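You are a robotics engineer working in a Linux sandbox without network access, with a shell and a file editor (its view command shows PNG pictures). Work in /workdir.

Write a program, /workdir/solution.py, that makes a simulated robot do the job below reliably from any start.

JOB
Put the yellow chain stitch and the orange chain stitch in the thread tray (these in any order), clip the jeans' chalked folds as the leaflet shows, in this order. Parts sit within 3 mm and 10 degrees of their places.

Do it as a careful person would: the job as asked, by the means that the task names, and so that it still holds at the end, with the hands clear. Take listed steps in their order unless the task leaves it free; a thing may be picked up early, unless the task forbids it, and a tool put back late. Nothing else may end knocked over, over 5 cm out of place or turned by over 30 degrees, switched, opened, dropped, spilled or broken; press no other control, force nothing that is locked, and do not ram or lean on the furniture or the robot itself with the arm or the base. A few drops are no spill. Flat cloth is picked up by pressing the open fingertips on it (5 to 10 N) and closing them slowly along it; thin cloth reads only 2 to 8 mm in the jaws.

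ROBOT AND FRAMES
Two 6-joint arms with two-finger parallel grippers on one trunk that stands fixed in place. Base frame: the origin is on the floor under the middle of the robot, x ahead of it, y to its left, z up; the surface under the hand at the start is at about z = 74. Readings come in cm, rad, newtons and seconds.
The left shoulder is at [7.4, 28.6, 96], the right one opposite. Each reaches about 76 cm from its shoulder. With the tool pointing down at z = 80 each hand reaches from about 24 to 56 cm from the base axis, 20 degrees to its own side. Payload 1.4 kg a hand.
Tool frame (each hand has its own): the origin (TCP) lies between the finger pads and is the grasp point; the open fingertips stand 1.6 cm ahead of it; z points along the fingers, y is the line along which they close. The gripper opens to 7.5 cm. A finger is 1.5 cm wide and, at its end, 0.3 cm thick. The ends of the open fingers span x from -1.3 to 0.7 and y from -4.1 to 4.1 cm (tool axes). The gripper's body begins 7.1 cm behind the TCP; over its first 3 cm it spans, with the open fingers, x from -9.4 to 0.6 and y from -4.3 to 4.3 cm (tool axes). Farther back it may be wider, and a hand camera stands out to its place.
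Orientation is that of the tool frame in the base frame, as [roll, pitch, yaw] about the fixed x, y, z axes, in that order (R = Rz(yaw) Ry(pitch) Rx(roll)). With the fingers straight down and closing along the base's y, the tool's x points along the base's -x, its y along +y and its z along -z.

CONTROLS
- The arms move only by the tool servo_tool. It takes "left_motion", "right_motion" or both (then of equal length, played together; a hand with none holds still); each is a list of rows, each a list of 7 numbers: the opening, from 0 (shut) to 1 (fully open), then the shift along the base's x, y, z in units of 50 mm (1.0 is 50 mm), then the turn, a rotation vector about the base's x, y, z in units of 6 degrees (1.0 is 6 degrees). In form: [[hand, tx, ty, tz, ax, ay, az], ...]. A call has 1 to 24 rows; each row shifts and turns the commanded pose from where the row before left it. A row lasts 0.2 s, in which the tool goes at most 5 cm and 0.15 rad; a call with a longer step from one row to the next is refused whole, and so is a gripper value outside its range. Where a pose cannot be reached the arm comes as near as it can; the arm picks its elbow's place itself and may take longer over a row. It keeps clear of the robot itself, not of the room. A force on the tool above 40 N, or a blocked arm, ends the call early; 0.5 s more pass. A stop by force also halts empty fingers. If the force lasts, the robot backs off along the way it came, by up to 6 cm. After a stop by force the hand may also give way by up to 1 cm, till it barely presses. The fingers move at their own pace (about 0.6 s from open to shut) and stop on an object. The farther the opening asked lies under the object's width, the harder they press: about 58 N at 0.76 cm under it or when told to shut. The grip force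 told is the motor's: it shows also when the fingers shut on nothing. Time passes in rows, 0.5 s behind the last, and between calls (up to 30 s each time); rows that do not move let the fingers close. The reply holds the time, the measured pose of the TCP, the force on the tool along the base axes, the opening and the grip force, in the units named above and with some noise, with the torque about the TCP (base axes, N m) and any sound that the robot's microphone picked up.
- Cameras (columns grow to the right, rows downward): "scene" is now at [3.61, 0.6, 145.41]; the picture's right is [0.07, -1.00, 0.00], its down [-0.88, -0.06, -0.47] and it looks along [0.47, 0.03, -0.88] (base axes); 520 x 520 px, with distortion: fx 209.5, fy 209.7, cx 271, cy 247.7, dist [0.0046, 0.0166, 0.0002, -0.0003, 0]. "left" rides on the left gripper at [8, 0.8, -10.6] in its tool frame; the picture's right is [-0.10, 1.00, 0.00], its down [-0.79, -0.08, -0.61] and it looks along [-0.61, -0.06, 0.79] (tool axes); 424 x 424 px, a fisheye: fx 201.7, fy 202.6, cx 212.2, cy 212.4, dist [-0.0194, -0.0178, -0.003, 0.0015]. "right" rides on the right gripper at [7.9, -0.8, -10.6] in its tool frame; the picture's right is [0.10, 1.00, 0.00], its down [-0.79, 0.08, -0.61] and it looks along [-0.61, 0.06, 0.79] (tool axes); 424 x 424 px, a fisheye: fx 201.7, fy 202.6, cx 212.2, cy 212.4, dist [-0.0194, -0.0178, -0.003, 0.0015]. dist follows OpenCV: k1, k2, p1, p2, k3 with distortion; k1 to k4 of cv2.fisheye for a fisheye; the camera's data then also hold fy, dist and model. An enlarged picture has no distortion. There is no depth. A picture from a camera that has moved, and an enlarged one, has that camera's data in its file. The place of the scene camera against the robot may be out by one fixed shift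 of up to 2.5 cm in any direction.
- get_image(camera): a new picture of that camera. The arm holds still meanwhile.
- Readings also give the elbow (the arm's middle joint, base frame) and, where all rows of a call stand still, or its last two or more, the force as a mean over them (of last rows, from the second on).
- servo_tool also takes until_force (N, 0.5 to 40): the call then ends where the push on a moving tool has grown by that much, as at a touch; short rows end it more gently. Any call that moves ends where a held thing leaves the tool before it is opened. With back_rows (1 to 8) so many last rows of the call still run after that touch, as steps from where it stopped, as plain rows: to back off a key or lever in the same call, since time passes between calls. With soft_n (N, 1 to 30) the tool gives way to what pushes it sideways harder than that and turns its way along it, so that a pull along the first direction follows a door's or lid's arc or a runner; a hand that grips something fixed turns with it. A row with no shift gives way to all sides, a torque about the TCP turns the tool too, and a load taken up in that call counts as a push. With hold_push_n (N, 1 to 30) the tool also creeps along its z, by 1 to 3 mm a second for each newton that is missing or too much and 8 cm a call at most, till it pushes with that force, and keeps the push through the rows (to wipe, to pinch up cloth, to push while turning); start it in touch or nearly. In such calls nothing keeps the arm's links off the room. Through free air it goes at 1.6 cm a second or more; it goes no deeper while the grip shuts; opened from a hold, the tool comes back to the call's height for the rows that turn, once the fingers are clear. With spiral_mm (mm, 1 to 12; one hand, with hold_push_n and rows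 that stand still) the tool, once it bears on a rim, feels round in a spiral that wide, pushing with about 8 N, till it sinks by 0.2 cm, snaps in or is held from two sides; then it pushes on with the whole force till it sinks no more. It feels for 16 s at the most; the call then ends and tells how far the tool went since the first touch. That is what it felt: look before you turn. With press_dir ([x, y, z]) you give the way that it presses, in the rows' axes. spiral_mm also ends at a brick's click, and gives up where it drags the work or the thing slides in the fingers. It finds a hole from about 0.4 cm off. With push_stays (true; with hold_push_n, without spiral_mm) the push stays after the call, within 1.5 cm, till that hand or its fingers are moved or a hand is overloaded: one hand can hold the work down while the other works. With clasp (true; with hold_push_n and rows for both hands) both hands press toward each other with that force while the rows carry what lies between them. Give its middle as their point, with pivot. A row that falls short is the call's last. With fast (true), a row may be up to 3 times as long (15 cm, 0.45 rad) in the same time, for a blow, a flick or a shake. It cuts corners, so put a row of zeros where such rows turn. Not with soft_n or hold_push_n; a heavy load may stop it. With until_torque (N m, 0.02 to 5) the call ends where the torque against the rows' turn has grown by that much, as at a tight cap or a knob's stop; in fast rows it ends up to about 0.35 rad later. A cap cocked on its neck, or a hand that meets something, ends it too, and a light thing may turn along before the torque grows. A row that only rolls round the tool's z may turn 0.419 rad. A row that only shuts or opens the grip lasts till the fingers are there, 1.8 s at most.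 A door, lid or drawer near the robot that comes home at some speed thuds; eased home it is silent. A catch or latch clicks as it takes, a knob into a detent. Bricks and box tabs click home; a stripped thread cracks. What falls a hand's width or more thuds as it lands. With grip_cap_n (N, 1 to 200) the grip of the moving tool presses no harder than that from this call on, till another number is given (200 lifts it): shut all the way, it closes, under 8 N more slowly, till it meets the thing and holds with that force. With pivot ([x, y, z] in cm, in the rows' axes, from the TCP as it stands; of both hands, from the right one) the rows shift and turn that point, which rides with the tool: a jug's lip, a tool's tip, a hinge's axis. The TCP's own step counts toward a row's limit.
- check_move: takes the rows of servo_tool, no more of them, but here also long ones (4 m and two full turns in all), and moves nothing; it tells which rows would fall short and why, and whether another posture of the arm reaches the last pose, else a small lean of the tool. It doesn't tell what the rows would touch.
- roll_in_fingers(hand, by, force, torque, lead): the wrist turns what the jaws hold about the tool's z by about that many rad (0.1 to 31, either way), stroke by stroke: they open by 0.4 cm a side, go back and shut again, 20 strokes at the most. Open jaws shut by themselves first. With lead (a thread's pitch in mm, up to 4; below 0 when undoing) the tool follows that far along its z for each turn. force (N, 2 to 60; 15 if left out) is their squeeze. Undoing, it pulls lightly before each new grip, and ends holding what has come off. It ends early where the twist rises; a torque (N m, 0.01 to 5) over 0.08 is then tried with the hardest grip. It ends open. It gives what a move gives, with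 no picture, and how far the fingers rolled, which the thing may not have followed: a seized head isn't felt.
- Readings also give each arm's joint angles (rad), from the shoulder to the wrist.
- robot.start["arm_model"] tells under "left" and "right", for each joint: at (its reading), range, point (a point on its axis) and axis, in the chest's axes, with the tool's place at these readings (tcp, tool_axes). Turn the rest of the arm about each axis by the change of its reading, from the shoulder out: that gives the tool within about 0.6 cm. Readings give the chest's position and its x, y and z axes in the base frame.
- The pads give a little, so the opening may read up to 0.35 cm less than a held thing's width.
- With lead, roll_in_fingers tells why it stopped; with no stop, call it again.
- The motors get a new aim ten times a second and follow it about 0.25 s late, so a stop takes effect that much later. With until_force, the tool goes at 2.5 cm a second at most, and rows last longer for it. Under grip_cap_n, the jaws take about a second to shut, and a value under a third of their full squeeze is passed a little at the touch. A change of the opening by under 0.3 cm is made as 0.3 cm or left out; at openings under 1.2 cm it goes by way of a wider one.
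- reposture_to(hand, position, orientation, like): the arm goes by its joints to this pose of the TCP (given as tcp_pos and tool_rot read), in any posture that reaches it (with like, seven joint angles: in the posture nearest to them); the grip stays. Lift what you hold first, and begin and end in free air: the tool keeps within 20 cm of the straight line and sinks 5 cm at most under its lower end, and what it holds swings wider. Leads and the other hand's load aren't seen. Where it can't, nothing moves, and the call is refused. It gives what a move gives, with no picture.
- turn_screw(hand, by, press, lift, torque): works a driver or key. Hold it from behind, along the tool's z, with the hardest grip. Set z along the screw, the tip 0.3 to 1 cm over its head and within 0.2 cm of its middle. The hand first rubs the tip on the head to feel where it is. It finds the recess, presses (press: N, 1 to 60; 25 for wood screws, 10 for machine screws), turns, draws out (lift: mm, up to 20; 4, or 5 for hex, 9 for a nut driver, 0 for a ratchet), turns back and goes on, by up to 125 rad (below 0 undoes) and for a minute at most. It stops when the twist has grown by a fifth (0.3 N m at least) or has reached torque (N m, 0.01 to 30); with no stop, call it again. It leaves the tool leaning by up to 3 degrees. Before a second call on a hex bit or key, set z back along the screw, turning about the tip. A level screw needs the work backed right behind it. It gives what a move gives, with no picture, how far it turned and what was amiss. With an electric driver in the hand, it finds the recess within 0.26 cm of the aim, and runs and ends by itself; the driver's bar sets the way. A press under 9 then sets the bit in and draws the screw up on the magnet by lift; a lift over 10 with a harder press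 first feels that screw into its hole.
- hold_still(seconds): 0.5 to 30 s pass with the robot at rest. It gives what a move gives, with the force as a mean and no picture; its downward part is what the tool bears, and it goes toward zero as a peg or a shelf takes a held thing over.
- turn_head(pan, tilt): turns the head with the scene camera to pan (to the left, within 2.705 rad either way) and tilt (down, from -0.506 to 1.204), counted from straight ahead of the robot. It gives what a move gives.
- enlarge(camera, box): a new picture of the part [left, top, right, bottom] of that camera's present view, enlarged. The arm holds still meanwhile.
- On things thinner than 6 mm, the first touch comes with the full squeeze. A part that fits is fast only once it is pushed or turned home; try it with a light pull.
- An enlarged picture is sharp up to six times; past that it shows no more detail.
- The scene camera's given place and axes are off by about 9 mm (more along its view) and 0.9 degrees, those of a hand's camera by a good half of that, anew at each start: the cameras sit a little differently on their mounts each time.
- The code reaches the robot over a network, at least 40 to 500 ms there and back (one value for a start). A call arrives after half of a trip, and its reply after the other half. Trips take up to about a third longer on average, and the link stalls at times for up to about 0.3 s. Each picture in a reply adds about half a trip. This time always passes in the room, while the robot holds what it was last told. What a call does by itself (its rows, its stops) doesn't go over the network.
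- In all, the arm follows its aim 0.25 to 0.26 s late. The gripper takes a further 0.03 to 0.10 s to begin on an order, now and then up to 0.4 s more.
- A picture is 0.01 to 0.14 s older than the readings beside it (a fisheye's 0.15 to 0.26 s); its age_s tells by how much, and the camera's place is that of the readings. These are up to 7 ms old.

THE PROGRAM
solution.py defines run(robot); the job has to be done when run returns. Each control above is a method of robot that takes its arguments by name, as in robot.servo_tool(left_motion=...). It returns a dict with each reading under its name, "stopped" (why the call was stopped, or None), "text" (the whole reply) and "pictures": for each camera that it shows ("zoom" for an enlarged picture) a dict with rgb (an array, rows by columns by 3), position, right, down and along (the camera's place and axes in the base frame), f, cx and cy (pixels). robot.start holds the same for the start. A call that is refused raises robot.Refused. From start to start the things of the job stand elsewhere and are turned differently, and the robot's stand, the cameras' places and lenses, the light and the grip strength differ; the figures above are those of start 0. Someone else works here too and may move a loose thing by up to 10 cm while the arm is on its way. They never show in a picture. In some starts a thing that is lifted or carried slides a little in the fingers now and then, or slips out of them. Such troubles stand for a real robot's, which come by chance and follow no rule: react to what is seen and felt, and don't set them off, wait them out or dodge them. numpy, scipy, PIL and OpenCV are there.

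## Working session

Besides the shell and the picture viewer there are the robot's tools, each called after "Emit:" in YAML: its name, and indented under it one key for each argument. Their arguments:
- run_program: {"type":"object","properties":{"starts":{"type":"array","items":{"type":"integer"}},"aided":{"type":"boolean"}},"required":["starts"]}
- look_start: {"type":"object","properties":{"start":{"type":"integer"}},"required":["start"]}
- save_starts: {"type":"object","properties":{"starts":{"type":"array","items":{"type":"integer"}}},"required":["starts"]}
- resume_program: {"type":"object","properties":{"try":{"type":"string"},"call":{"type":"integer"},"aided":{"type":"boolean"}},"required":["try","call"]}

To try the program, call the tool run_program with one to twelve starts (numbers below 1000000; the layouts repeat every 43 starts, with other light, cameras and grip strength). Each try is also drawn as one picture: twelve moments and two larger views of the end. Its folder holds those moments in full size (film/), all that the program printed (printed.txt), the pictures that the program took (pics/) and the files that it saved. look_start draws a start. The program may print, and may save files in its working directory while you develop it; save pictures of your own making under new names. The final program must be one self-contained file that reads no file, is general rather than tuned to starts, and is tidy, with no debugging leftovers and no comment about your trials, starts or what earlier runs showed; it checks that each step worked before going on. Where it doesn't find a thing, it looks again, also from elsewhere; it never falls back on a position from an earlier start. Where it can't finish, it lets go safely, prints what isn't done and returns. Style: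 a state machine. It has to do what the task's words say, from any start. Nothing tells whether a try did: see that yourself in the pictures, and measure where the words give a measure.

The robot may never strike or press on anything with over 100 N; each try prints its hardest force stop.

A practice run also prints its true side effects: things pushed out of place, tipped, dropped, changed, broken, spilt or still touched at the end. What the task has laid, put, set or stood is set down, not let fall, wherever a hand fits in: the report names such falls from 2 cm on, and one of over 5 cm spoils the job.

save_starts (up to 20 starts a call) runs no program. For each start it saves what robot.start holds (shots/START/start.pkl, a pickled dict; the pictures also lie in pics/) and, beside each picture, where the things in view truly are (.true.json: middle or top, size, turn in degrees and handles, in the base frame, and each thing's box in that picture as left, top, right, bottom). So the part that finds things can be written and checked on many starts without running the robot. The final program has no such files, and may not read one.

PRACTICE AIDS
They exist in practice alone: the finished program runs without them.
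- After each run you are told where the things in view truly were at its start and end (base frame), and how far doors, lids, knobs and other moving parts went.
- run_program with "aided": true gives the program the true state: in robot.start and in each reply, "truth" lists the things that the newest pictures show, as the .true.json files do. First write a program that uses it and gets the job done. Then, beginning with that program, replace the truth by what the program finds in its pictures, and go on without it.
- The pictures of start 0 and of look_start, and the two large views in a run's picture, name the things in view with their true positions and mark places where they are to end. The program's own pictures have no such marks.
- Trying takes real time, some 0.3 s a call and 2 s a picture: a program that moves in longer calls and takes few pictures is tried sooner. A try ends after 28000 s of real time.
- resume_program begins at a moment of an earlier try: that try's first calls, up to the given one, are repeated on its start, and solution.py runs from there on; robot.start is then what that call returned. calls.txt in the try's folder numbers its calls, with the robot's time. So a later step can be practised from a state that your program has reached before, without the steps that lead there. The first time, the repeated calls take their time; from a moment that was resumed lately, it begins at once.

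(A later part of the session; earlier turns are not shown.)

```bash
cd /workdir && cat src/a_geometry.py src/b_view.py
```

```text
"""Pull two chain stitches out of a pair of jeans, lay them in the tray, then clip the chalked folds.

Lengths are in cm. Poses are 4x4 matrices in the board frame: x and y count from the middle of
the board (+y towards the tray), z from the floor. The board's printed grid and the jeans' marks
locate every picture, and these located pictures calibrate the arms as the job goes on.
"""
import copy
import itertools
from collections import Counter, namedtuple

import cv2
import numpy as np
from scipy.ndimage import gaussian_filter1d, maximum_filter1d, minimum_filter1d
from scipy.optimize import least_squares
from scipy.sparse.csgraph import connected_components
from scipy.spatial.distance import cdist
from scipy.spatial.transform import Rotation

# ---------------------------------------------------------------- shapes of the things

TABLE_Z, MAT_Z, JEANS_Z = 74.0, 74.9, 77.7
MAT_HALF = (16.5, 36.5)
GRID_PITCH = (1.946, 1.974)
RACKS = ((12.0, -25.0), (9.0, -32.0))             # half length along x, y
RACK_TOP = 76.1
TRAY_Y, TRAY_HALF, TRAY_FLOOR, TRAY_RIM = 30.0, (13.1, 6.0), 75.3, 77.1
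JEANS_HALF_OUTLINE = ((0, -9.3), (2.5, -18), (15, -18), (15.3, -4), (15, 3), (13.5, 11), (13.4, 15))
JEANS_OUTLINE = JEANS_HALF_OUTLINE + tuple((-x, y) for x, y in JEANS_HALF_OUTLINE[:0:-1])
FOLDS = ((0.0, -8.0, 14.3, 79.6), (7.8, 4.0, 14.3, 78.9), (-7.8, 4.0, 14.3, 78.9))   # x, y from, y to, top
SEAM_X, SEAM_ENDS = 1.1, (-8.3, 10.65)
STRAND_CELL = 0.25
THREAD_LENGTH, THREAD_OPENING = 26.0, 2.2
CLIP_SIZE = {'red': np.array([1.5, 1.1, 4.6]), 'green': np.array([1.3, 1.1, 3.6])}   # along slot, across, up
JAW_LENGTH = {'red': 2.1, 'green': 1.5}
MARKS = {'red': [(0.0, 12.0 - 4.21 * k) for k in range(5)],
         'green': [(x, y) for x in (7.8, -7.8) for y in (12.2, 7.3)]}

FINGER_PROFILE = ((1.6, 0.25), (-0.4, 0.65), (-2.4, 1.4), (-5.4, 2.9), (-7.1, 2.9))   # tool z, thickness
FINGER_FRONT = 0.65                               # tool x of the fingers' edge that faces the camera
FINGERTIPS = [(FINGER_FRONT, 0, FINGER_PROFILE[0][0])]
PINCH = np.array([0.0, 0.0, 0.95])                # where the fingers hold a thing, in the tool frame
FULL_OPENING = 7.5
UP = np.array([0.0, 0.0, 1.0])
RANDOM = np.random.default_rng(0)


# ---------------------------------------------------------------- poses

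def turn(vector):
    """Rotation matrices for rotation vectors of any batch shape."""
    vector = np.asarray(vector, float)
    return Rotation.from_rotvec(vector.reshape(-1, 3).copy()).as_matrix().reshape(vector.shape + (3,))


def rigid(rotation=np.eye(3), position=(0, 0, 0)):
    position = np.asarray(position, float)
    pose = np.zeros(np.broadcast_shapes(rotation.shape[:-2], position.shape[:-1]) + (4, 4))
    pose[..., :3, :3], pose[..., :3, 3], pose[..., 3, 3] = rotation, position, 1
    return pose


def planar(place):
    """Poses for places (x, y, yaw)."""
    place = np.asarray(place, float)
    return rigid(turn(place * UP), place * (1, 1, 0))


def inverse(pose):
    return np.linalg.inv(pose)


def apply(pose, points):
    """Points (n, 3) carried by poses (..., 4, 4)."""
    return np.asarray(points, float) @ pose[..., :3, :3].swapaxes(-1, -2) + pose[..., None, :3, 3]


def nudge(pose, step):
    """The pose shifted by step[:3] and turned about its own origin by step[3:]."""
    step = np.asarray(step, float)
    return rigid(turn(step[..., 3:]) @ pose[..., :3, :3], pose[..., :3, 3] + step[..., :3])


def gap(goal, pose):
    """The step that nudges pose onto goal."""
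    rotation = goal[..., :3, :3] @ pose[..., :3, :3].swapaxes(-1, -2)
    vector = Rotation.from_matrix(rotation.reshape(-1, 3, 3)).as_rotvec().reshape(rotation.shape[:-1])
    return np.concatenate([goal[..., :3, 3] - pose[..., :3, 3], vector], -1)


def raised(pose, height):
    return rigid(position=np.multiply.outer(height, UP)) @ pose


def pointing(heading, tilt):
    """Tool rotation whose fingers lean from straight down by tilt towards heading (degrees)."""
    return (turn(np.multiply.outer(np.radians(heading), UP))
            @ turn(np.multiply.outer(np.radians(tilt), (0, -1, 0))) @ np.diag([-1.0, 1, -1]))


def dot(a, b):
    return (a * b).sum(-1)


def length(vector):
    return np.linalg.norm(vector, axis=-1)


def lattice(*axes):
    return np.stack(np.meshgrid(*axes, indexing='ij'), -1).reshape(-1, len(axes)).astype(float)


def corners(half):
    return lattice(*[(-h, h) for h in half])


def hand_parts(opening):
    """Point clouds (tool frame) of the hand's convex parts that the hand's camera can see."""
    depths, thickness = np.array(FINGER_PROFILE[::-1]).T
    parts = []
    for side in (-1, 1):
        for levels in ((1.6, 1.0, 0.3, -0.4), (-0.4, -1.4, -2.4), (-2.4, -3.9, -5.4, -7.1)):
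            parts.append(np.array([
                (x, side * (opening / 2 + y), z) for z in levels
                for x in np.linspace(FINGER_FRONT, z - 1.85, 2 + int((1.6 - z) * 0.7))
                for y in (0, np.interp(z, depths, thickness))]))
    parts.append(lattice(np.linspace(-9.4, 0.6, 6), np.linspace(-4.5, 4.5, 7), (-7.1, -10.1)))
    parts.append(lattice((-8.5, -4.4, -0.3), (-4, 0, 4), (-10.1, -15, -20, -25)))
    return parts


# ---------------------------------------------------------------- pictures and where they were taken

class View:
    """A picture with its lens and the camera's pose."""

    def __init__(self, picture, pose):
        self.picture, self.pose = picture, pose
        self.rgb = picture['rgb'].astype(np.float32)
        self.log = np.log(cv2.GaussianBlur(self.rgb, (0, 0), 0.7) + 10)
        self.fisheye = picture.get('model') == 'fisheye'
        self.centre = np.array([picture['cx'], picture['cy']]) - 0.5
        self.clear = np.ones(self.rgb.shape[:2], np.float32)        # 1 where the picture shows the room
        if self.fisheye:
            self.clear[length(np.indices(self.clear.shape).T - self.centre) > len(self.clear) / 2 - 6] = 0

    def project(self, points, pose=None):
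        x, y, z = np.moveaxis(apply(inverse(self.pose if pose is None else pose), points), -1, 0)
        lens = self.picture
        if self.fisheye:
            radius = np.hypot(x, y) + 1e-9
            angle = np.arctan2(radius, z)
            bend = np.polyval([*lens['dist'][::-1], 1], np.minimum(angle, 1.2) ** 2)
            scale = angle * bend / radius
        else:
            scale = 1 / np.maximum(z, 0.1)
        return np.stack([lens['f'] * x * scale, lens.get('fy', lens['f']) * y * scale], -1) + self.centre

    def pixels_per_cm(self, point):
        offset = apply(inverse(self.pose), [point])[0]
        return self.picture['f'] / (length(offset) if self.fisheye else max(offset[2], 1))

    def hit(self, pixels, terrain, heights):
        """Where the rays through pixels of an enlarged picture meet a height map."""
        rays = np.c_[pixels - self.centre, np.full(len(pixels), self.picture['f'])] @ self.pose[:3, :3].T
        levels = np.arange(80, TABLE_Z - 0.1, -0.08)
        path = self.pose[:3, 3] + rays[:, None] * ((levels - self.pose[2, 3]) / np.minimum(rays[:, 2:], -1))[..., None]
        return path[np.arange(len(path)), (levels <= terrain.height(heights, path) + 0.1).argmax(1)]

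    def paint(self, image, points, value, pose=None):
        """Fill the outline of a convex body."""
        pixels = np.clip(self.project(points, pose), -2000, 2000)
        cv2.fillConvexPoly(image, cv2.convexHull(np.round(pixels * 8).astype(np.int32)), value, shift=3)

    def footprint(self, points):
        """An image that is 1 within the outline of those points that lie ahead of the camera."""
        image, ahead = np.zeros_like(self.clear), apply(inverse(self.pose), points)[:, 2] > 1
        if ahead.any():
            self.paint(image, points[ahead], 1)
        return image

    def hide_hand(self, opening, eye):
        for part in hand_parts(opening):
            self.paint(self.clear, part, 0, eye)
        self.clear = cv2.erode(self.clear, np.ones((5, 5)), borderValue=0)

    def without(self, bodies):
        """A copy of the view in which whatever lies behind these convex bodies does not count."""
        view = copy.copy(self)
        view.clear = self.clear * np.prod([1 - self.footprint(points) for points in bodies], 0, np.float32)
        return view

    def shows(self, points, pose=None):
        return sample(self.clear, self.project(points, pose)) > 0.99


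def sample(image, pixels):
    """Image values at pixels (..., 2); zero outside the image."""
    count = pixels.size // 2
    flat = np.zeros((count // 1024 + 1, 1024, 2), np.float32)
    flat.reshape(-1, 2)[:count] = np.clip(pixels, -1e4, 1e4).reshape(-1, 2)
    values = cv2.remap(image, flat, None, cv2.INTER_LINEAR).reshape((-1,) + image.shape[2:])
    return values[:count].reshape(pixels.shape[:-1] + image.shape[2:])


def reported_pose(picture):
    axes = np.array([picture['right'], picture['down'], picture['along']], float).T
    return rigid(Rotation.from_matrix(axes).as_matrix(), picture['position'])


def along(segments, z, spacing):
    """Points on level segments, and the normals to their right."""
    points, normals = [], []
    for a, b in np.array(segments, float):
        count = max(1, round(length(b - a) / spacing))
        points += [(*(a + (b - a) * (k + 0.5) / count), z) for k in range(count)]
        normals += [np.array([b[1] - a[1], a[0] - b[0], 0]) / length(b - a)] * count
    return np.array(points), np.array(normals)


def ring(polygon):
    return list(zip(polygon, polygon[1:] + polygon[:1]))


def rectangle(half_x, half_y, x=0.0, y=0.0):
    return [(x + half_x, y - half_y), (x + half_x, y + half_y), (x - half_x, y + half_y), (x - half_x, y - half_y)]


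BRIGHT, RED, BLUE = np.full(3, 1 / 3), np.array([1.0, 0, 0]), np.array([-0.5, -0.5, 1])

# Outlines for a rough search, each in its thing's frame: points, normals, the colour that grows along them.
OUTLINES = {'board': (*along(ring(rectangle(*MAT_HALF)), MAT_Z, 2.5), BRIGHT * 2),
            'jeans': (*along(ring(JEANS_OUTLINE), MAT_Z + 1.4, 2.5), BLUE * -6),
            'tray': (*along(ring(rectangle(*TRAY_HALF)), TRAY_RIM - 1, 2.5), BRIGHT * -2)}

# Lines for the exact fit: a step grows along the normal, a ridge is a bright line; width in cm.
Lines = namedtuple('Lines', 'points normals colour is_ridge width contrast on_jeans')
RIM_SIDES, RIM_ENDS = (Lines(*along(ring(rectangle(*MAT_HALF))[k::2], MAT_Z, 0.5), RED, False, 0.03, 0.04, False)
                       for k in (0, 1))
GRID = Lines(*along([((k * GRID_PITCH[0], -35.5), (k * GRID_PITCH[0], 35.5)) for k in range(-8, 9)]
                    + [((-15.5, k * GRID_PITCH[1]), (15.5, k * GRID_PITCH[1])) for k in range(-18, 19)], MAT_Z, 0.5),
             BRIGHT, True, 0.05, 0.008, False)
WAISTBAND = Lines(*along([((a, 11.22), (b, 11.22)) for a, b in ((-12, -9), (-6.8, -2), (2, 6.8), (9, 12))],
                         JEANS_Z - 0.05, 0.15), BRIGHT, False, 0.2, 0.04, True)
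CHALK = Lines(*along([((a, y), (a + 1.2, y)) for a in (-3, 1.8) for y in (12.0, 3.47, -0.53)], JEANS_Z - 0.05, 0.1),
              BRIGHT, True, 0.35, 0.03, True)
SEAMS = Lines(*along([((1.37, -8), (1.37, 10.4)), ((-1.37, 10.4), (-1.37, -8))], JEANS_Z, 0.25),
              BRIGHT, False, 0.1, 0.02, True)
LINES = (GRID, RIM_SIDES, RIM_ENDS, WAISTBAND, CHALK, SEAMS)


def search(score, spread, batch=400):
    """Cross-entropy search for the best scoring parameters, which lie about spread from zero."""
    mean, covariance = np.zeros(len(spread)), np.diag(np.square(spread))
    for count in [3 * batch] + [batch] * (3 + int(1.4 * len(spread))):
        trials = RANDOM.multivariate_normal(mean, covariance, count)
        best = trials[np.argsort(score(trials) - length(trials / spread) ** 2)[-6 - batch // 16:]]
        mean, covariance = best.mean(0), 0.3 * covariance + np.cov(best.T)
    return mean


def search_outlines(view, frames, poses_for, spread):
    """Search for the parameters whose camera pose best fits the things' outlines.

    frames gives each thing's pose by name. Returns the parameters, and the mean contrast across the
    outlines that are in sight (1 at best).
    """
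    def contrast(poses):
        total, seen = 0, 0
        for name, frame in frames.items():
            points, normals, _ = OUTLINES[name]
            for reach in (0.7, 1.5, 3.0):
                inner, outer = (sample(images[name], view.project(apply(frame, points + normals * d), poses))
                                for d in (-reach, reach))
                valid = inner[..., 1] * outer[..., 1] > 0.99
                total = total + (np.tanh(outer[..., 0] - inner[..., 0]) * valid).sum(-1)
                seen = seen + valid.sum(-1)
        return total, seen

    images = {name: np.dstack([view.log @ OUTLINES[name][2], view.clear]).astype(np.float32) for name in frames}
    mean = search(lambda trials: contrast(poses_for(trials))[0], spread)
    total, seen = contrast(poses_for(mean))
    return mean, total / max(seen, 60)


def unobstructed(view, lines, frames):
    """Which points of the lines the camera should see."""
    points = apply(frames['jeans'], lines.points) if lines.on_jeans else lines.points
    visible, camera = view.shows(points), view.pose[:3, 3]
    if lines is SEAMS:
        visible &= dot(camera - points, lines.normals) > -0.1 * (camera[2] - JEANS_Z)
    if not lines.on_jeans:
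        for share in (0.1, 0.6):
            ray = points + (camera - points) * share * (JEANS_Z - MAT_Z) / (camera[2] - MAT_Z)
            visible &= (np.abs(apply(inverse(frames['jeans']), ray)[:, :2] - (0, -1.5)) > (15.3, 16.6)).any(1)
            visible &= (np.abs(apply(inverse(frames['tray']), ray)[:, :2]) > TRAY_HALF).any(1)
    return visible


Sighting = namedtuple('Sighting', 'view lines points pixels normals scale weights sought')


def find_lines(view, lines, frames, reach):
    """Look across each visible line point, reach cm to both sides, for the line itself."""
    visible = unobstructed(view, lines, frames)
    frame = frames['jeans' if lines.on_jeans else 'board']
    own, normals = lines.points[visible], lines.normals[visible]
    pixels = view.project(apply(frame, own))
    tangent = view.project(apply(frame, own + 0.01 * np.cross(UP, normals))) - pixels
    tangent /= length(tangent)[:, None] + 1e-12
    across = tangent[:, ::-1] * (-1, 1)
    scale = dot(view.project(apply(frame, own + 0.01 * normals)) - pixels, across) * 100
    across *= (np.sign(scale) * np.maximum(0.5, np.abs(scale) * lines.width / 3))[:, None]
    scale = np.abs(scale)
    samples = np.maximum(3, reach * scale / length(across))
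    offsets = np.arange(-int(samples.max(initial=3)) - 8, int(samples.max(initial=3)) + 9)
    tracks = pixels[:, None] + offsets[:, None] * across[:, None]
    colours = sum(sample(view.rgb, tracks + k * tangent[:, None]) for k in (-2, -1, 0, 1, 2)) / 5 + 8
    profile = np.log(colours @ lines.colour)
    if lines.is_ridge:
        response = gaussian_filter1d(profile, 1.5, 1) - gaussian_filter1d(profile, 5, 1)
    else:
        response = gaussian_filter1d(profile, 2, 1, order=1)
    usable = minimum_filter1d(sample(view.clear, tracks), 9, 1) > 0.99
    if lines is GRID and len(own):
        tint = colours / colours.mean(2, keepdims=True)
        usable &= maximum_filter1d(length(tint - np.median(tint[:, len(offsets) // 2], 0)), 13, 1) < 0.2
        usable &= maximum_filter1d(profile, 17, 1) - minimum_filter1d(profile, 17, 1) < 0.5
    peak = (response * (usable & (np.abs(offsets) <= samples[:, None])))[:, 1:-1].argmax(1) + 1
    rows = np.arange(len(own))
    before, top, after = (response[rows, peak + k] for k in (-1, 0, 1))
    found = (top > lines.contrast) & (top >= before) & (top >= after) & usable[rows, peak] & (peak > 1)
    sought = (scale > (1.5 / lines.width if lines.on_jeans else 2)) & usable[:, len(offsets) // 2]
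    found &= sought
    shift = offsets[peak] + 0.5 * (before - after) / np.minimum(before - 2 * top + after, -1e-9)
    return Sighting(view, lines, own[found], (pixels + shift[:, None] * across)[found],
                    (across / dot(across, across)[:, None])[found], (scale / length(across))[found],
                    np.minimum(top / (3 * lines.contrast), 1)[found], sought.sum())


Fix = namedtuple('Fix', 'pose jeans information good')


def fit_lines(views, prior, frames, jeans_spread):
    """Refine the common camera pose of the views, and the jeans' place, on the lines they show.

    prior and jeans_spread are the standard deviations of the present pose and of the jeans' x, y and yaw.
    The fix is good if a fair share of each kind of line then lies where it belongs.
    """
    def sight(reach):
        present = dict(frames, jeans=frames['jeans'] @ planar(step[6:]))
        return [find_lines(view, lines, present, reach) for view in views for lines in LINES]

    def misfit(sighting, step):
        points = apply(frames['jeans'] @ planar(step[6:]), sighting.points) if sighting.lines.on_jeans else sighting.points
        return dot(sighting.view.project(points, nudge(start, step[:6])) - sighting.pixels, sighting.normals)

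    start, step = views[0].pose, np.zeros(9)
    stiffness = np.diag(np.r_[prior, jeans_spread] ** -2.0)
    for reach, tolerance in ((0.9, 0.3), (0.9, 0.15), (0.6, 0.06), (0.15, 0.0)):
        sightings = sight(reach)
        weights = np.concatenate([s.weights for s in sightings]) / 8
        noise = np.maximum(1.2, tolerance * np.concatenate([s.scale for s in sightings]))
        errors, *nearby = (np.concatenate([misfit(s, step + e) for s in sightings]) for e in 1e-4 * np.eye(10, 9, -1))
        slopes = (np.array(nearby) - errors).T * 1e4
        for _ in range(8):
            weighted = slopes.T * weights / (noise * (1 + (errors / noise) ** 2)) ** 2
            information = weighted @ slopes
            change = -np.linalg.solve(information + stiffness, weighted @ errors + stiffness @ step)
            step, errors = step + change, errors + slopes @ change
        for view in views:
            view.pose = nudge(start, step[:6])

    tally = np.array([((np.abs(misfit(s, step)) < np.maximum(2, 0.08 * s.scale)).sum(),
                       len(s.points) if s.lines is GRID else s.sought) for s in sight(0.9)])
    hits, sought = tally.reshape(len(views), -1, 2).sum(0).T
    good = hits.sum() > 60 and hits[0] >= 0.45 * sought[0] - 10 and (hits >= 0.35 * sought - 8).all()
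    camera_only = information[:6, :6] - information[:6, 6:] @ np.linalg.solve(
        (information + stiffness)[6:, 6:], information[6:, :6])
    return Fix(views[0].pose, frames['jeans'] @ planar(step[6:]), camera_only, good)


def find_fingertips(views, eye, opening):
    """The middle between the open fingertips in the camera's frame, from pictures with varied backgrounds."""
    def contrast(shifts):
        total = 0
        for view in views:
            pixels, ahead = (view.project(outline + d, rigid(position=shifts) @ eye) for d in (0, 0.01 * tangents))
            across = (ahead - pixels)[..., ::-1] * (-1, 1) / length(ahead - pixels)[..., None]
            for reach in (1, 3, 9):
                step = sample(view.log, pixels + reach * across) - sample(view.log, pixels - reach * across)
                total = total + np.tanh(1.5 * length(step)).sum(-1)
        return total

    edge = np.array([(FINGER_FRONT, 0.6, -0.4), (FINGER_FRONT, 0.23, 1.6), (FINGER_FRONT, 0, 1.6),
                     (-0.3, 0, 1.6), (-2.3, 0, -0.4)]) + (0, opening / 2, 0)
    outline = np.vstack([np.linspace(a, b, 12)[1:-1] * (1, side, 1) for side in (-1, 1) for a, b in zip(edge, edge[1:])])
    tangents = np.repeat([(b - a) * (1, side, 1) for side in (-1, 1) for a, b in zip(edge, edge[1:])], 10, 0)
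    return apply(inverse(rigid(position=search(contrast, np.full(3, 0.8))) @ eye), FINGERTIPS)[0]
```

```bash
cd /workdir && cat src/c_arm.py src/d_terrain.py
```

```text
# ---------------------------------------------------------------- an arm and its calibration

class Kinematics:
    """Closed-form joint angles, axes and room to spare for tool poses as the motors read them."""

    def __init__(self, model, chest):
        moving = [k for k, axis in enumerate(model['axis']) if length(axis) > 0.5]
        points = np.array(model['point'])[moving] + chest
        tool = rigid(np.array(model['tool_axes']).T, np.add(model['tcp'], chest))
        wrist = points[5] + tool[:3, 2] * dot(points[4] - points[5], tool[:3, 2])
        self.base = np.array([*points[0, :2], points[1, 2]])
        self.offset = length(points[1] - self.base)
        self.links = length(np.diff([*points[1:4], wrist], axis=0))
        self.wrist = apply(inverse(tool), [wrist])
        ranges = np.array(model['range'])[moving]
        self.limits = ranges - ranges.mean(1, keepdims=True)
        self.reference = (tool, *self.solve(tool)[:3])
        self.limits[1:4] = (ranges + (self.reference[1] - np.array(model['at'])[moving])[:, None])[1:4]
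        self.limits[2, 0] = 0.2

    def solve(self, tool):
        """Joint angles, points on the joints' axes, the axes, and how far the arm is from straight."""
        upper, fore, hand = self.links
        wrist, x, z = apply(tool, self.wrist)[..., 0, :], tool[..., :3, 0], tool[..., :3, 2]
        outward = (wrist - self.base) * (1, 1, 0)
        outward /= length(outward)[..., None]
        sideways = np.cross(UP, outward)

        def direction(angle):
            return np.sin(angle)[..., None] * outward + np.cos(angle)[..., None] * UP

        pitch = np.arctan2(dot(z, outward), z[..., 2]) % (2 * np.pi)
        swivel = np.cross(direction(pitch), sideways)
        shoulder, carpus = self.base + self.offset * outward, wrist - hand * direction(pitch)
        span = length(carpus - shoulder)
        bend = np.arccos(np.clip((span ** 2 - upper ** 2 - fore ** 2) / (2 * upper * fore), -1, 1))
        lean = (np.arctan2(dot(carpus - shoulder, outward), (carpus - shoulder)[..., 2])
                - np.arctan2(fore * np.sin(bend), upper + fore * np.cos(bend)))
        angles = np.stack([np.arctan2(outward[..., 1], outward[..., 0]), lean, bend, pitch - lean - bend,
                           np.arcsin(np.clip(dot(z, sideways), -1, 1)),
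                           np.arctan2(dot(np.cross(-swivel, x), z), dot(-swivel, x))], -1)
        points = np.broadcast_arrays(self.base, shoulder, shoulder + upper * direction(lean), carpus, wrist, wrist)
        axes = np.broadcast_arrays(UP, sideways, sideways, sideways, swivel, z)
        return angles, np.stack(points, -2), np.stack(axes, -2), upper + fore - span

    def slack(self, tool):
        """Distance to the nearest limit of reach, roughly in cm; negative where out of reach."""
        angles, _, _, stretch = self.solve(tool)
        room = np.minimum(angles - self.limits[:, 0], self.limits[:, 1] - angles)[..., [0, 1, 3, 4, 5]].min(-1)
        return np.minimum(np.minimum(stretch, 15 * room), 15 * (self.limits[2, 1] - angles[..., 2])) - 0.3

    def forward(self, angles):
        """The tool's pose for these angles, each kept within its range."""
        tool, known, points, axes = self.reference
        return self.swing(tool, points, axes, np.clip(angles, *(self.limits + (0.015, -0.015)).T) - known)

    def within_reach(self, tool):
        return np.where(self.slack(tool)[..., None, None] > 0, tool, self.forward(self.solve(tool)[0]))

    @staticmethod
    def swing(tool, points, axes, change):
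        """The tool's pose once the joints have turned by change."""
        rotations = turn(axes * change[..., None])
        joints = rigid(rotations, points - (rotations @ points[..., None])[..., 0])
        for k in range(5, -1, -1):
            tool = joints[..., k, :, :] @ tool
        return tool


class Calibration:
    """Maps the poses that the motors read to true poses in the board frame.

    The unknowns are the joints' offsets, their sag per cm of the hand's lever, the stand of the arm
    and the seat of the camera. What they leave unexplained in the last picture is applied near it.
    """
    SPREAD = np.repeat([0.05, 0.0006, 2.5, 0.5, 0.004, 0.015, 0.8, 0.01], [6, 6, 2, 1, 2, 1, 3, 3])
    PLAY = np.repeat([0.1, 0.004], 3)             # scatter of a single pose about the model

    def __init__(self, kinematics, nominal_eye):
        self.kinematics, self.nominal_eye = kinematics, nominal_eye
        self.tips = None                          # the fingertips' place in the camera's frame
        self.reset(np.eye(4))

    def reset(self, board):
        self.stand = inverse(board) @ rigid(position=self.kinematics.base)
        self.values, self.covariance = np.zeros(24), np.eye(24)
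        self.sightings, self.last, self.rest = [], np.eye(4), np.zeros(6)

    def eye(self, values=None):
        return nudge(self.nominal_eye, (self.values if values is None else values)[18:])

    def model(self, read, values):
        _, points, axes, _ = self.kinematics.solve(read)
        lever = dot(np.cross(UP, apply(read, [(-3.5, 0, -11)]) - points), axes)
        tool = self.kinematics.swing(read, points, axes, values[:6] + values[6:12] * lever)
        return nudge(self.stand, values[12:18]) @ rigid(position=-self.kinematics.base) @ tool

    def true(self, read):
        distance = length(gap(read, self.last) / np.repeat([12, 0.5], 3))
        return nudge(self.model(read, self.values), np.multiply.outer(np.exp(-distance ** 2), self.rest))

    def read(self, true):
        to_base = rigid(position=self.kinematics.base) @ inverse(self.stand)
        read = to_base @ true
        for _ in range(4):
            read = nudge(read, gap(to_base @ true, to_base @ self.true(read)))
        return read

    def uncertainty(self, read):
        """Standard deviation of the camera's pose that the model gives for this reading."""
        poses = np.array([self.model(read, values) @ self.eye(values)
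                          for values in self.values + 1e-3 * np.eye(25, 24) * self.SPREAD])
        slopes = gap(poses[:24], poses[24]).T * 1e3
        return np.hypot(np.sqrt(np.diag(slopes @ self.covariance @ slopes.T)), 1.5 * self.PLAY)

    def learn(self, read, fix):
        covariance = np.linalg.inv(fix.information + np.diag((100 * self.PLAY) ** -2)) + np.diag(self.PLAY ** 2)
        self.sightings.append((read, fix.pose, np.linalg.inv(np.linalg.cholesky(covariance))))
        reads, cameras, whitening = map(np.array, zip(*self.sightings))

        def misfit(scaled):
            values = scaled * self.SPREAD
            errors = (whitening @ gap(cameras, self.model(reads, values) @ self.eye(values))[..., None])[..., 0]
            errors /= (1 + dot(errors, errors)[:, None] / 16) ** 0.25
            tips = [] if self.tips is None else (apply(inverse(self.eye(values)), FINGERTIPS)[0] - self.tips) / 0.02
            return np.r_[errors.ravel(), tips, scaled]

        result = least_squares(misfit, self.values / self.SPREAD, max_nfev=8)
        self.values, self.covariance = result.x * self.SPREAD, np.linalg.inv(result.jac.T @ result.jac)
        self.last, self.rest = read, gap(fix.pose @ inverse(self.eye()), self.model(read, self.values))


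def straight(start, goal, pace=1.0):
    """Poses along a straight move, about pace cm apart; the start itself is left out."""
    step = gap(goal, start)
    count = max(1, int(np.ceil(max(length(step[:3]) / pace, length(step[3:]) / 0.1))))
    return nudge(start, np.linspace(0, 1, count + 1)[1:, None] * step)


class Blocked(Exception):
    """A move did not get where it was meant to."""


class Arm:
    """Moves one hand. Its methods take true poses; the rows sent to the robot are worked out from them."""

    def __init__(self, robot, side):
        self.robot, self.side, self.readings = robot, side, robot.start
        self.kinematics = Kinematics(robot.start['arm_model'][side], robot.start['chest position'])
        eye = inverse(self.reading()) @ reported_pose(robot.start['pictures'][side])
        self.calibration = Calibration(self.kinematics, eye)
        self.command, self.opening = self.reading(), self.width()
        self.parked = False

    def reading(self):
        rotation = Rotation.from_euler('xyz', self.readings[self.side + '_tool_rot']).as_matrix()
        return rigid(rotation, self.readings[self.side + '_tcp_pos'])

    def width(self):
        return self.readings[self.side + '_grip_width']

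    def pose(self):
        return self.calibration.true(self.reading())

    def slack(self, poses):
        return self.kinematics.slack(self.calibration.read(poses))

    def play(self, commands, **options):
        """Send commanded poses, one a row. Raises Blocked where the arm stops or stays far behind."""
        self.parked = False
        for first in range(0, len(commands), 24):
            chunk = np.array([self.command, *commands[first:first + 24]])
            steps = gap(chunk[1:], chunk[:-1]) / np.repeat([5, np.radians(6)], 3)
            rows = [[min(self.opening / FULL_OPENING, 1.0), *map(float, step)] for step in steps]
            self.readings = self.robot.servo_tool(**{self.side + '_motion': rows}, **options)
            self.command = chunk[-1]
            lag = gap(self.command, self.reading())
            if self.readings['stopped'] or length(lag[:3]) > 2.5 or length(lag[3:]) > 0.15:
                self.command = self.reading()
                raise Blocked(self.readings['stopped'] or 'the hand stayed behind')

    def grip(self, opening, **options):
        self.opening = opening
        self.play([self.command] * 2, **options)

    def rest(self, seconds=0.5):
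        """Wait in free air until the hand has come to rest. Later moves count from where it is then."""
        for _ in range(8):
            before = self.reading()
            self.readings = self.robot.hold_still(seconds=seconds)
            if length(gap(self.reading(), before)[:3]) < 0.02:
                break
        self.command = self.reading()

    def glide(self, *goals, pace=1.0):
        """Move in straight lines through the goals, pace cm a row."""
        path = [self.command]
        for goal in goals:
            path += list(straight(path[-1], self.calibration.read(goal), pace))
        self.play(self.kinematics.within_reach(np.array(path[1:] + path[-1:])))

    def shift(self, step, twist=(0, 0, 0)):
        """Shift and turn the command in the board's axes, keeping whatever lead it has over the hand."""
        axes = self.calibration.stand[:3, :3]
        goal = nudge(self.command, np.r_[step @ axes, twist @ axes])
        self.play([*straight(self.command, goal), goal])

    def miss(self, goal, point):
        """How far a point of the tool is from where it would be at the goal."""
        return (apply(goal, [point]) - apply(self.pose(), [point]))[0]

    def lead(self):
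        """How far the command lies beyond the hand."""
        return gap(self.command, self.reading())[:3]

    def settle(self, goal, point=PINCH):
        """Lead the command past the goal until friction lets a point of the tool arrive."""
        step = gap(goal, self.pose())
        if length(step[3:]) > 0.025:
            self.shift(step[:3], step[3:])
        for _ in range(4):
            miss = self.miss(goal, point)
            if length(miss * (1, 1, 0.6)) < 0.14 or length(self.lead()) > 1.2:
                break
            self.shift(0.85 * miss)

    def leaning(self, position, heading):
        """The most upright tool pose at position, with this heading, that is well within reach."""
        tilts = np.arange(-25, 46, 2.5)
        poses = rigid(pointing(heading, tilts), position)
        return poses[(np.abs(tilts - 5) - 50 * np.minimum(self.slack(poses), 1.5)).argmin()]

    def arc(self, start, goal):
        """Commands for a swing by the joints that sags no lower than the straight line."""
        first, last = self.kinematics.solve(np.array([start, goal]))[0]
        share = np.linspace(0, 1, 41)[:, None]
        path = self.kinematics.forward(first + share * (last - first))
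        steps = gap(path[1:], path[:-1])
        count = 2 + int(60 * max(length(steps[:, :3]).max() / 3.6, length(steps[:, 3:]).max() / 0.12))
        share = np.linspace(0, 1, count + 1)[1:, None]
        share = share ** 2 * (3 - 2 * share)
        path = self.kinematics.forward(first + share * (last - first))
        floor = start[2, 3] + share[:, 0] * (goal[2, 3] - start[2, 3])
        return self.kinematics.within_reach(raised(path, np.maximum(0, floor - path[:, 2, 3])))

    def travel(self, goal, clearance):
        """Go up, across and down to goal, no higher than needed. clearance rates a path of true poses."""
        start, goal = self.command, self.kinematics.within_reach(self.calibration.read(goal))
        for level in min(start[2, 3], goal[2, 3]) + np.arange(0, 30):
            a, b = (self.kinematics.within_reach(raised(pose, max(0, level - pose[2, 3]))) for pose in (start, goal))
            across = self.arc(a, b)
            if clearance(self.calibration.true(np.array([a, *across]))) > 1.2:
                break
        path = list(across)
        if length(gap(a, start)) > 0.01:
            path = [*self.kinematics.within_reach(straight(start, a, 1.5)), a] + path
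        if length(gap(b, goal)) > 0.01:
            path += [b, *self.kinematics.within_reach(straight(b, goal, 1.5))]
        self.play(path + [goal])


# ---------------------------------------------------------------- what stands in the way

class Terrain:
    """Height maps of the table: ground is what a clip stands on, solid is all that a hand must clear."""
    CELL, CORNER, SHAPE = 0.25, np.array([-80.0, -100.0]), (560, 800)

    def __init__(self, frames, base, clips=()):
        self.ground = np.full(self.SHAPE, TABLE_Z, np.float32)
        self.fill(self.ground, rectangle(MAT_HALF[0] + 0.5, MAT_HALF[1] + 0.5), MAT_Z)
        self.fill(self.ground, rectangle(*TRAY_HALF), TRAY_FLOOR, frames['tray'])
        self.fill(self.ground, JEANS_OUTLINE, JEANS_Z, frames['jeans'])
        self.fixed = self.ground.copy()
        for half, y in RACKS:
            self.fill(self.fixed, rectangle(half, 0.15, y=y), RACK_TOP)
        self.fill(self.fixed, rectangle(*TRAY_HALF), TRAY_RIM, frames['tray'])
        self.fixed[self.cells(rectangle(*np.subtract(TRAY_HALF, 0.9)), frames['tray'])] = TRAY_FLOOR
        for x, first, last, top in FOLDS:
            self.fill(self.fixed, rectangle(0.15, (last - first) / 2, x, (first + last) / 2), top, frames['jeans'])
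        self.solid = self.fixed.copy()
        self.fill(self.solid, rectangle(12, 46, 4), 86, base)                  # the slab that carries the arms
        self.fill(self.solid, rectangle(15, 45, 35, 25), 101)                  # the leaflet behind the board
        self.fill(self.solid, rectangle(70, 15, -10, -79), 200)                # the wall on the right
        for clip in clips:
            points = clip.corners()
            self.fill(self.solid, cv2.convexHull(np.float32(points[:, :2]))[:, 0], points[:, 2].max())
        self.grown = {}

    def cells(self, polygon, frame):
        points = apply(frame, np.c_[polygon, np.zeros(len(polygon))])[:, :2]
        mask = np.zeros(self.SHAPE, np.uint8)
        cv2.fillPoly(mask, [np.round((points - self.CORNER)[:, ::-1] / self.CELL * 8).astype(np.int32)], 1, shift=3)
        return mask > 0

    def fill(self, heights, polygon, z, frame=np.eye(4)):
        np.maximum(heights, z, out=heights, where=self.cells(polygon, frame))

    def height(self, heights, points):
        index = np.clip(np.round((points[..., :2] - self.CORNER) / self.CELL), 0, np.subtract(self.SHAPE, 1)).astype(int)
        return heights[index[..., 0], index[..., 1]]

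    def drape(self):
        """The heights at which a limp thread lies over the fixed things."""
        heights = self.fixed
        for _ in range(9):
            heights = np.maximum(heights, cv2.dilate(heights, np.ones((3, 3))) - 1.7 * self.CELL)
        return heights

    def hides(self, points, camera):
        """Which points the fixed things hide from a camera."""
        rays = (camera - points) / length(camera - points)[:, None]
        path = points + np.arange(0.4, 8, 0.2)[:, None, None] * rays
        return (self.height(self.fixed, path) > path[..., 2]).any(0)

    def clearance(self, poses, points, margin):
        """For each pose, the least height of the points over what lies within margin beside them.

        A negative margin lets them brush past edges.
        """
        if margin not in self.grown:
            kernel = cv2.getStructuringElement(cv2.MORPH_ELLIPSE, (2 * round(abs(margin) / self.CELL) + 1,) * 2)
            self.grown[margin] = (cv2.dilate if margin > 0 else cv2.erode)(self.solid, kernel)
        points = apply(poses, points)
        return (points[..., 2] - self.height(self.grown[margin], points)).min(-1)


def hand_points(arm, opening):
    """Points (tool frame) on the fingers, the hand's body, the camera and its stalk."""
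    eye = arm.calibration.eye()
    camera = apply(eye, lattice((-1.8, 0, 1.8), (-1.8, 0, 1.8), (-2.5, 0.5)))
    return np.vstack([*hand_parts(opening), camera, np.linspace(eye[:3, 3], (0, 0, -13), 6)])
```

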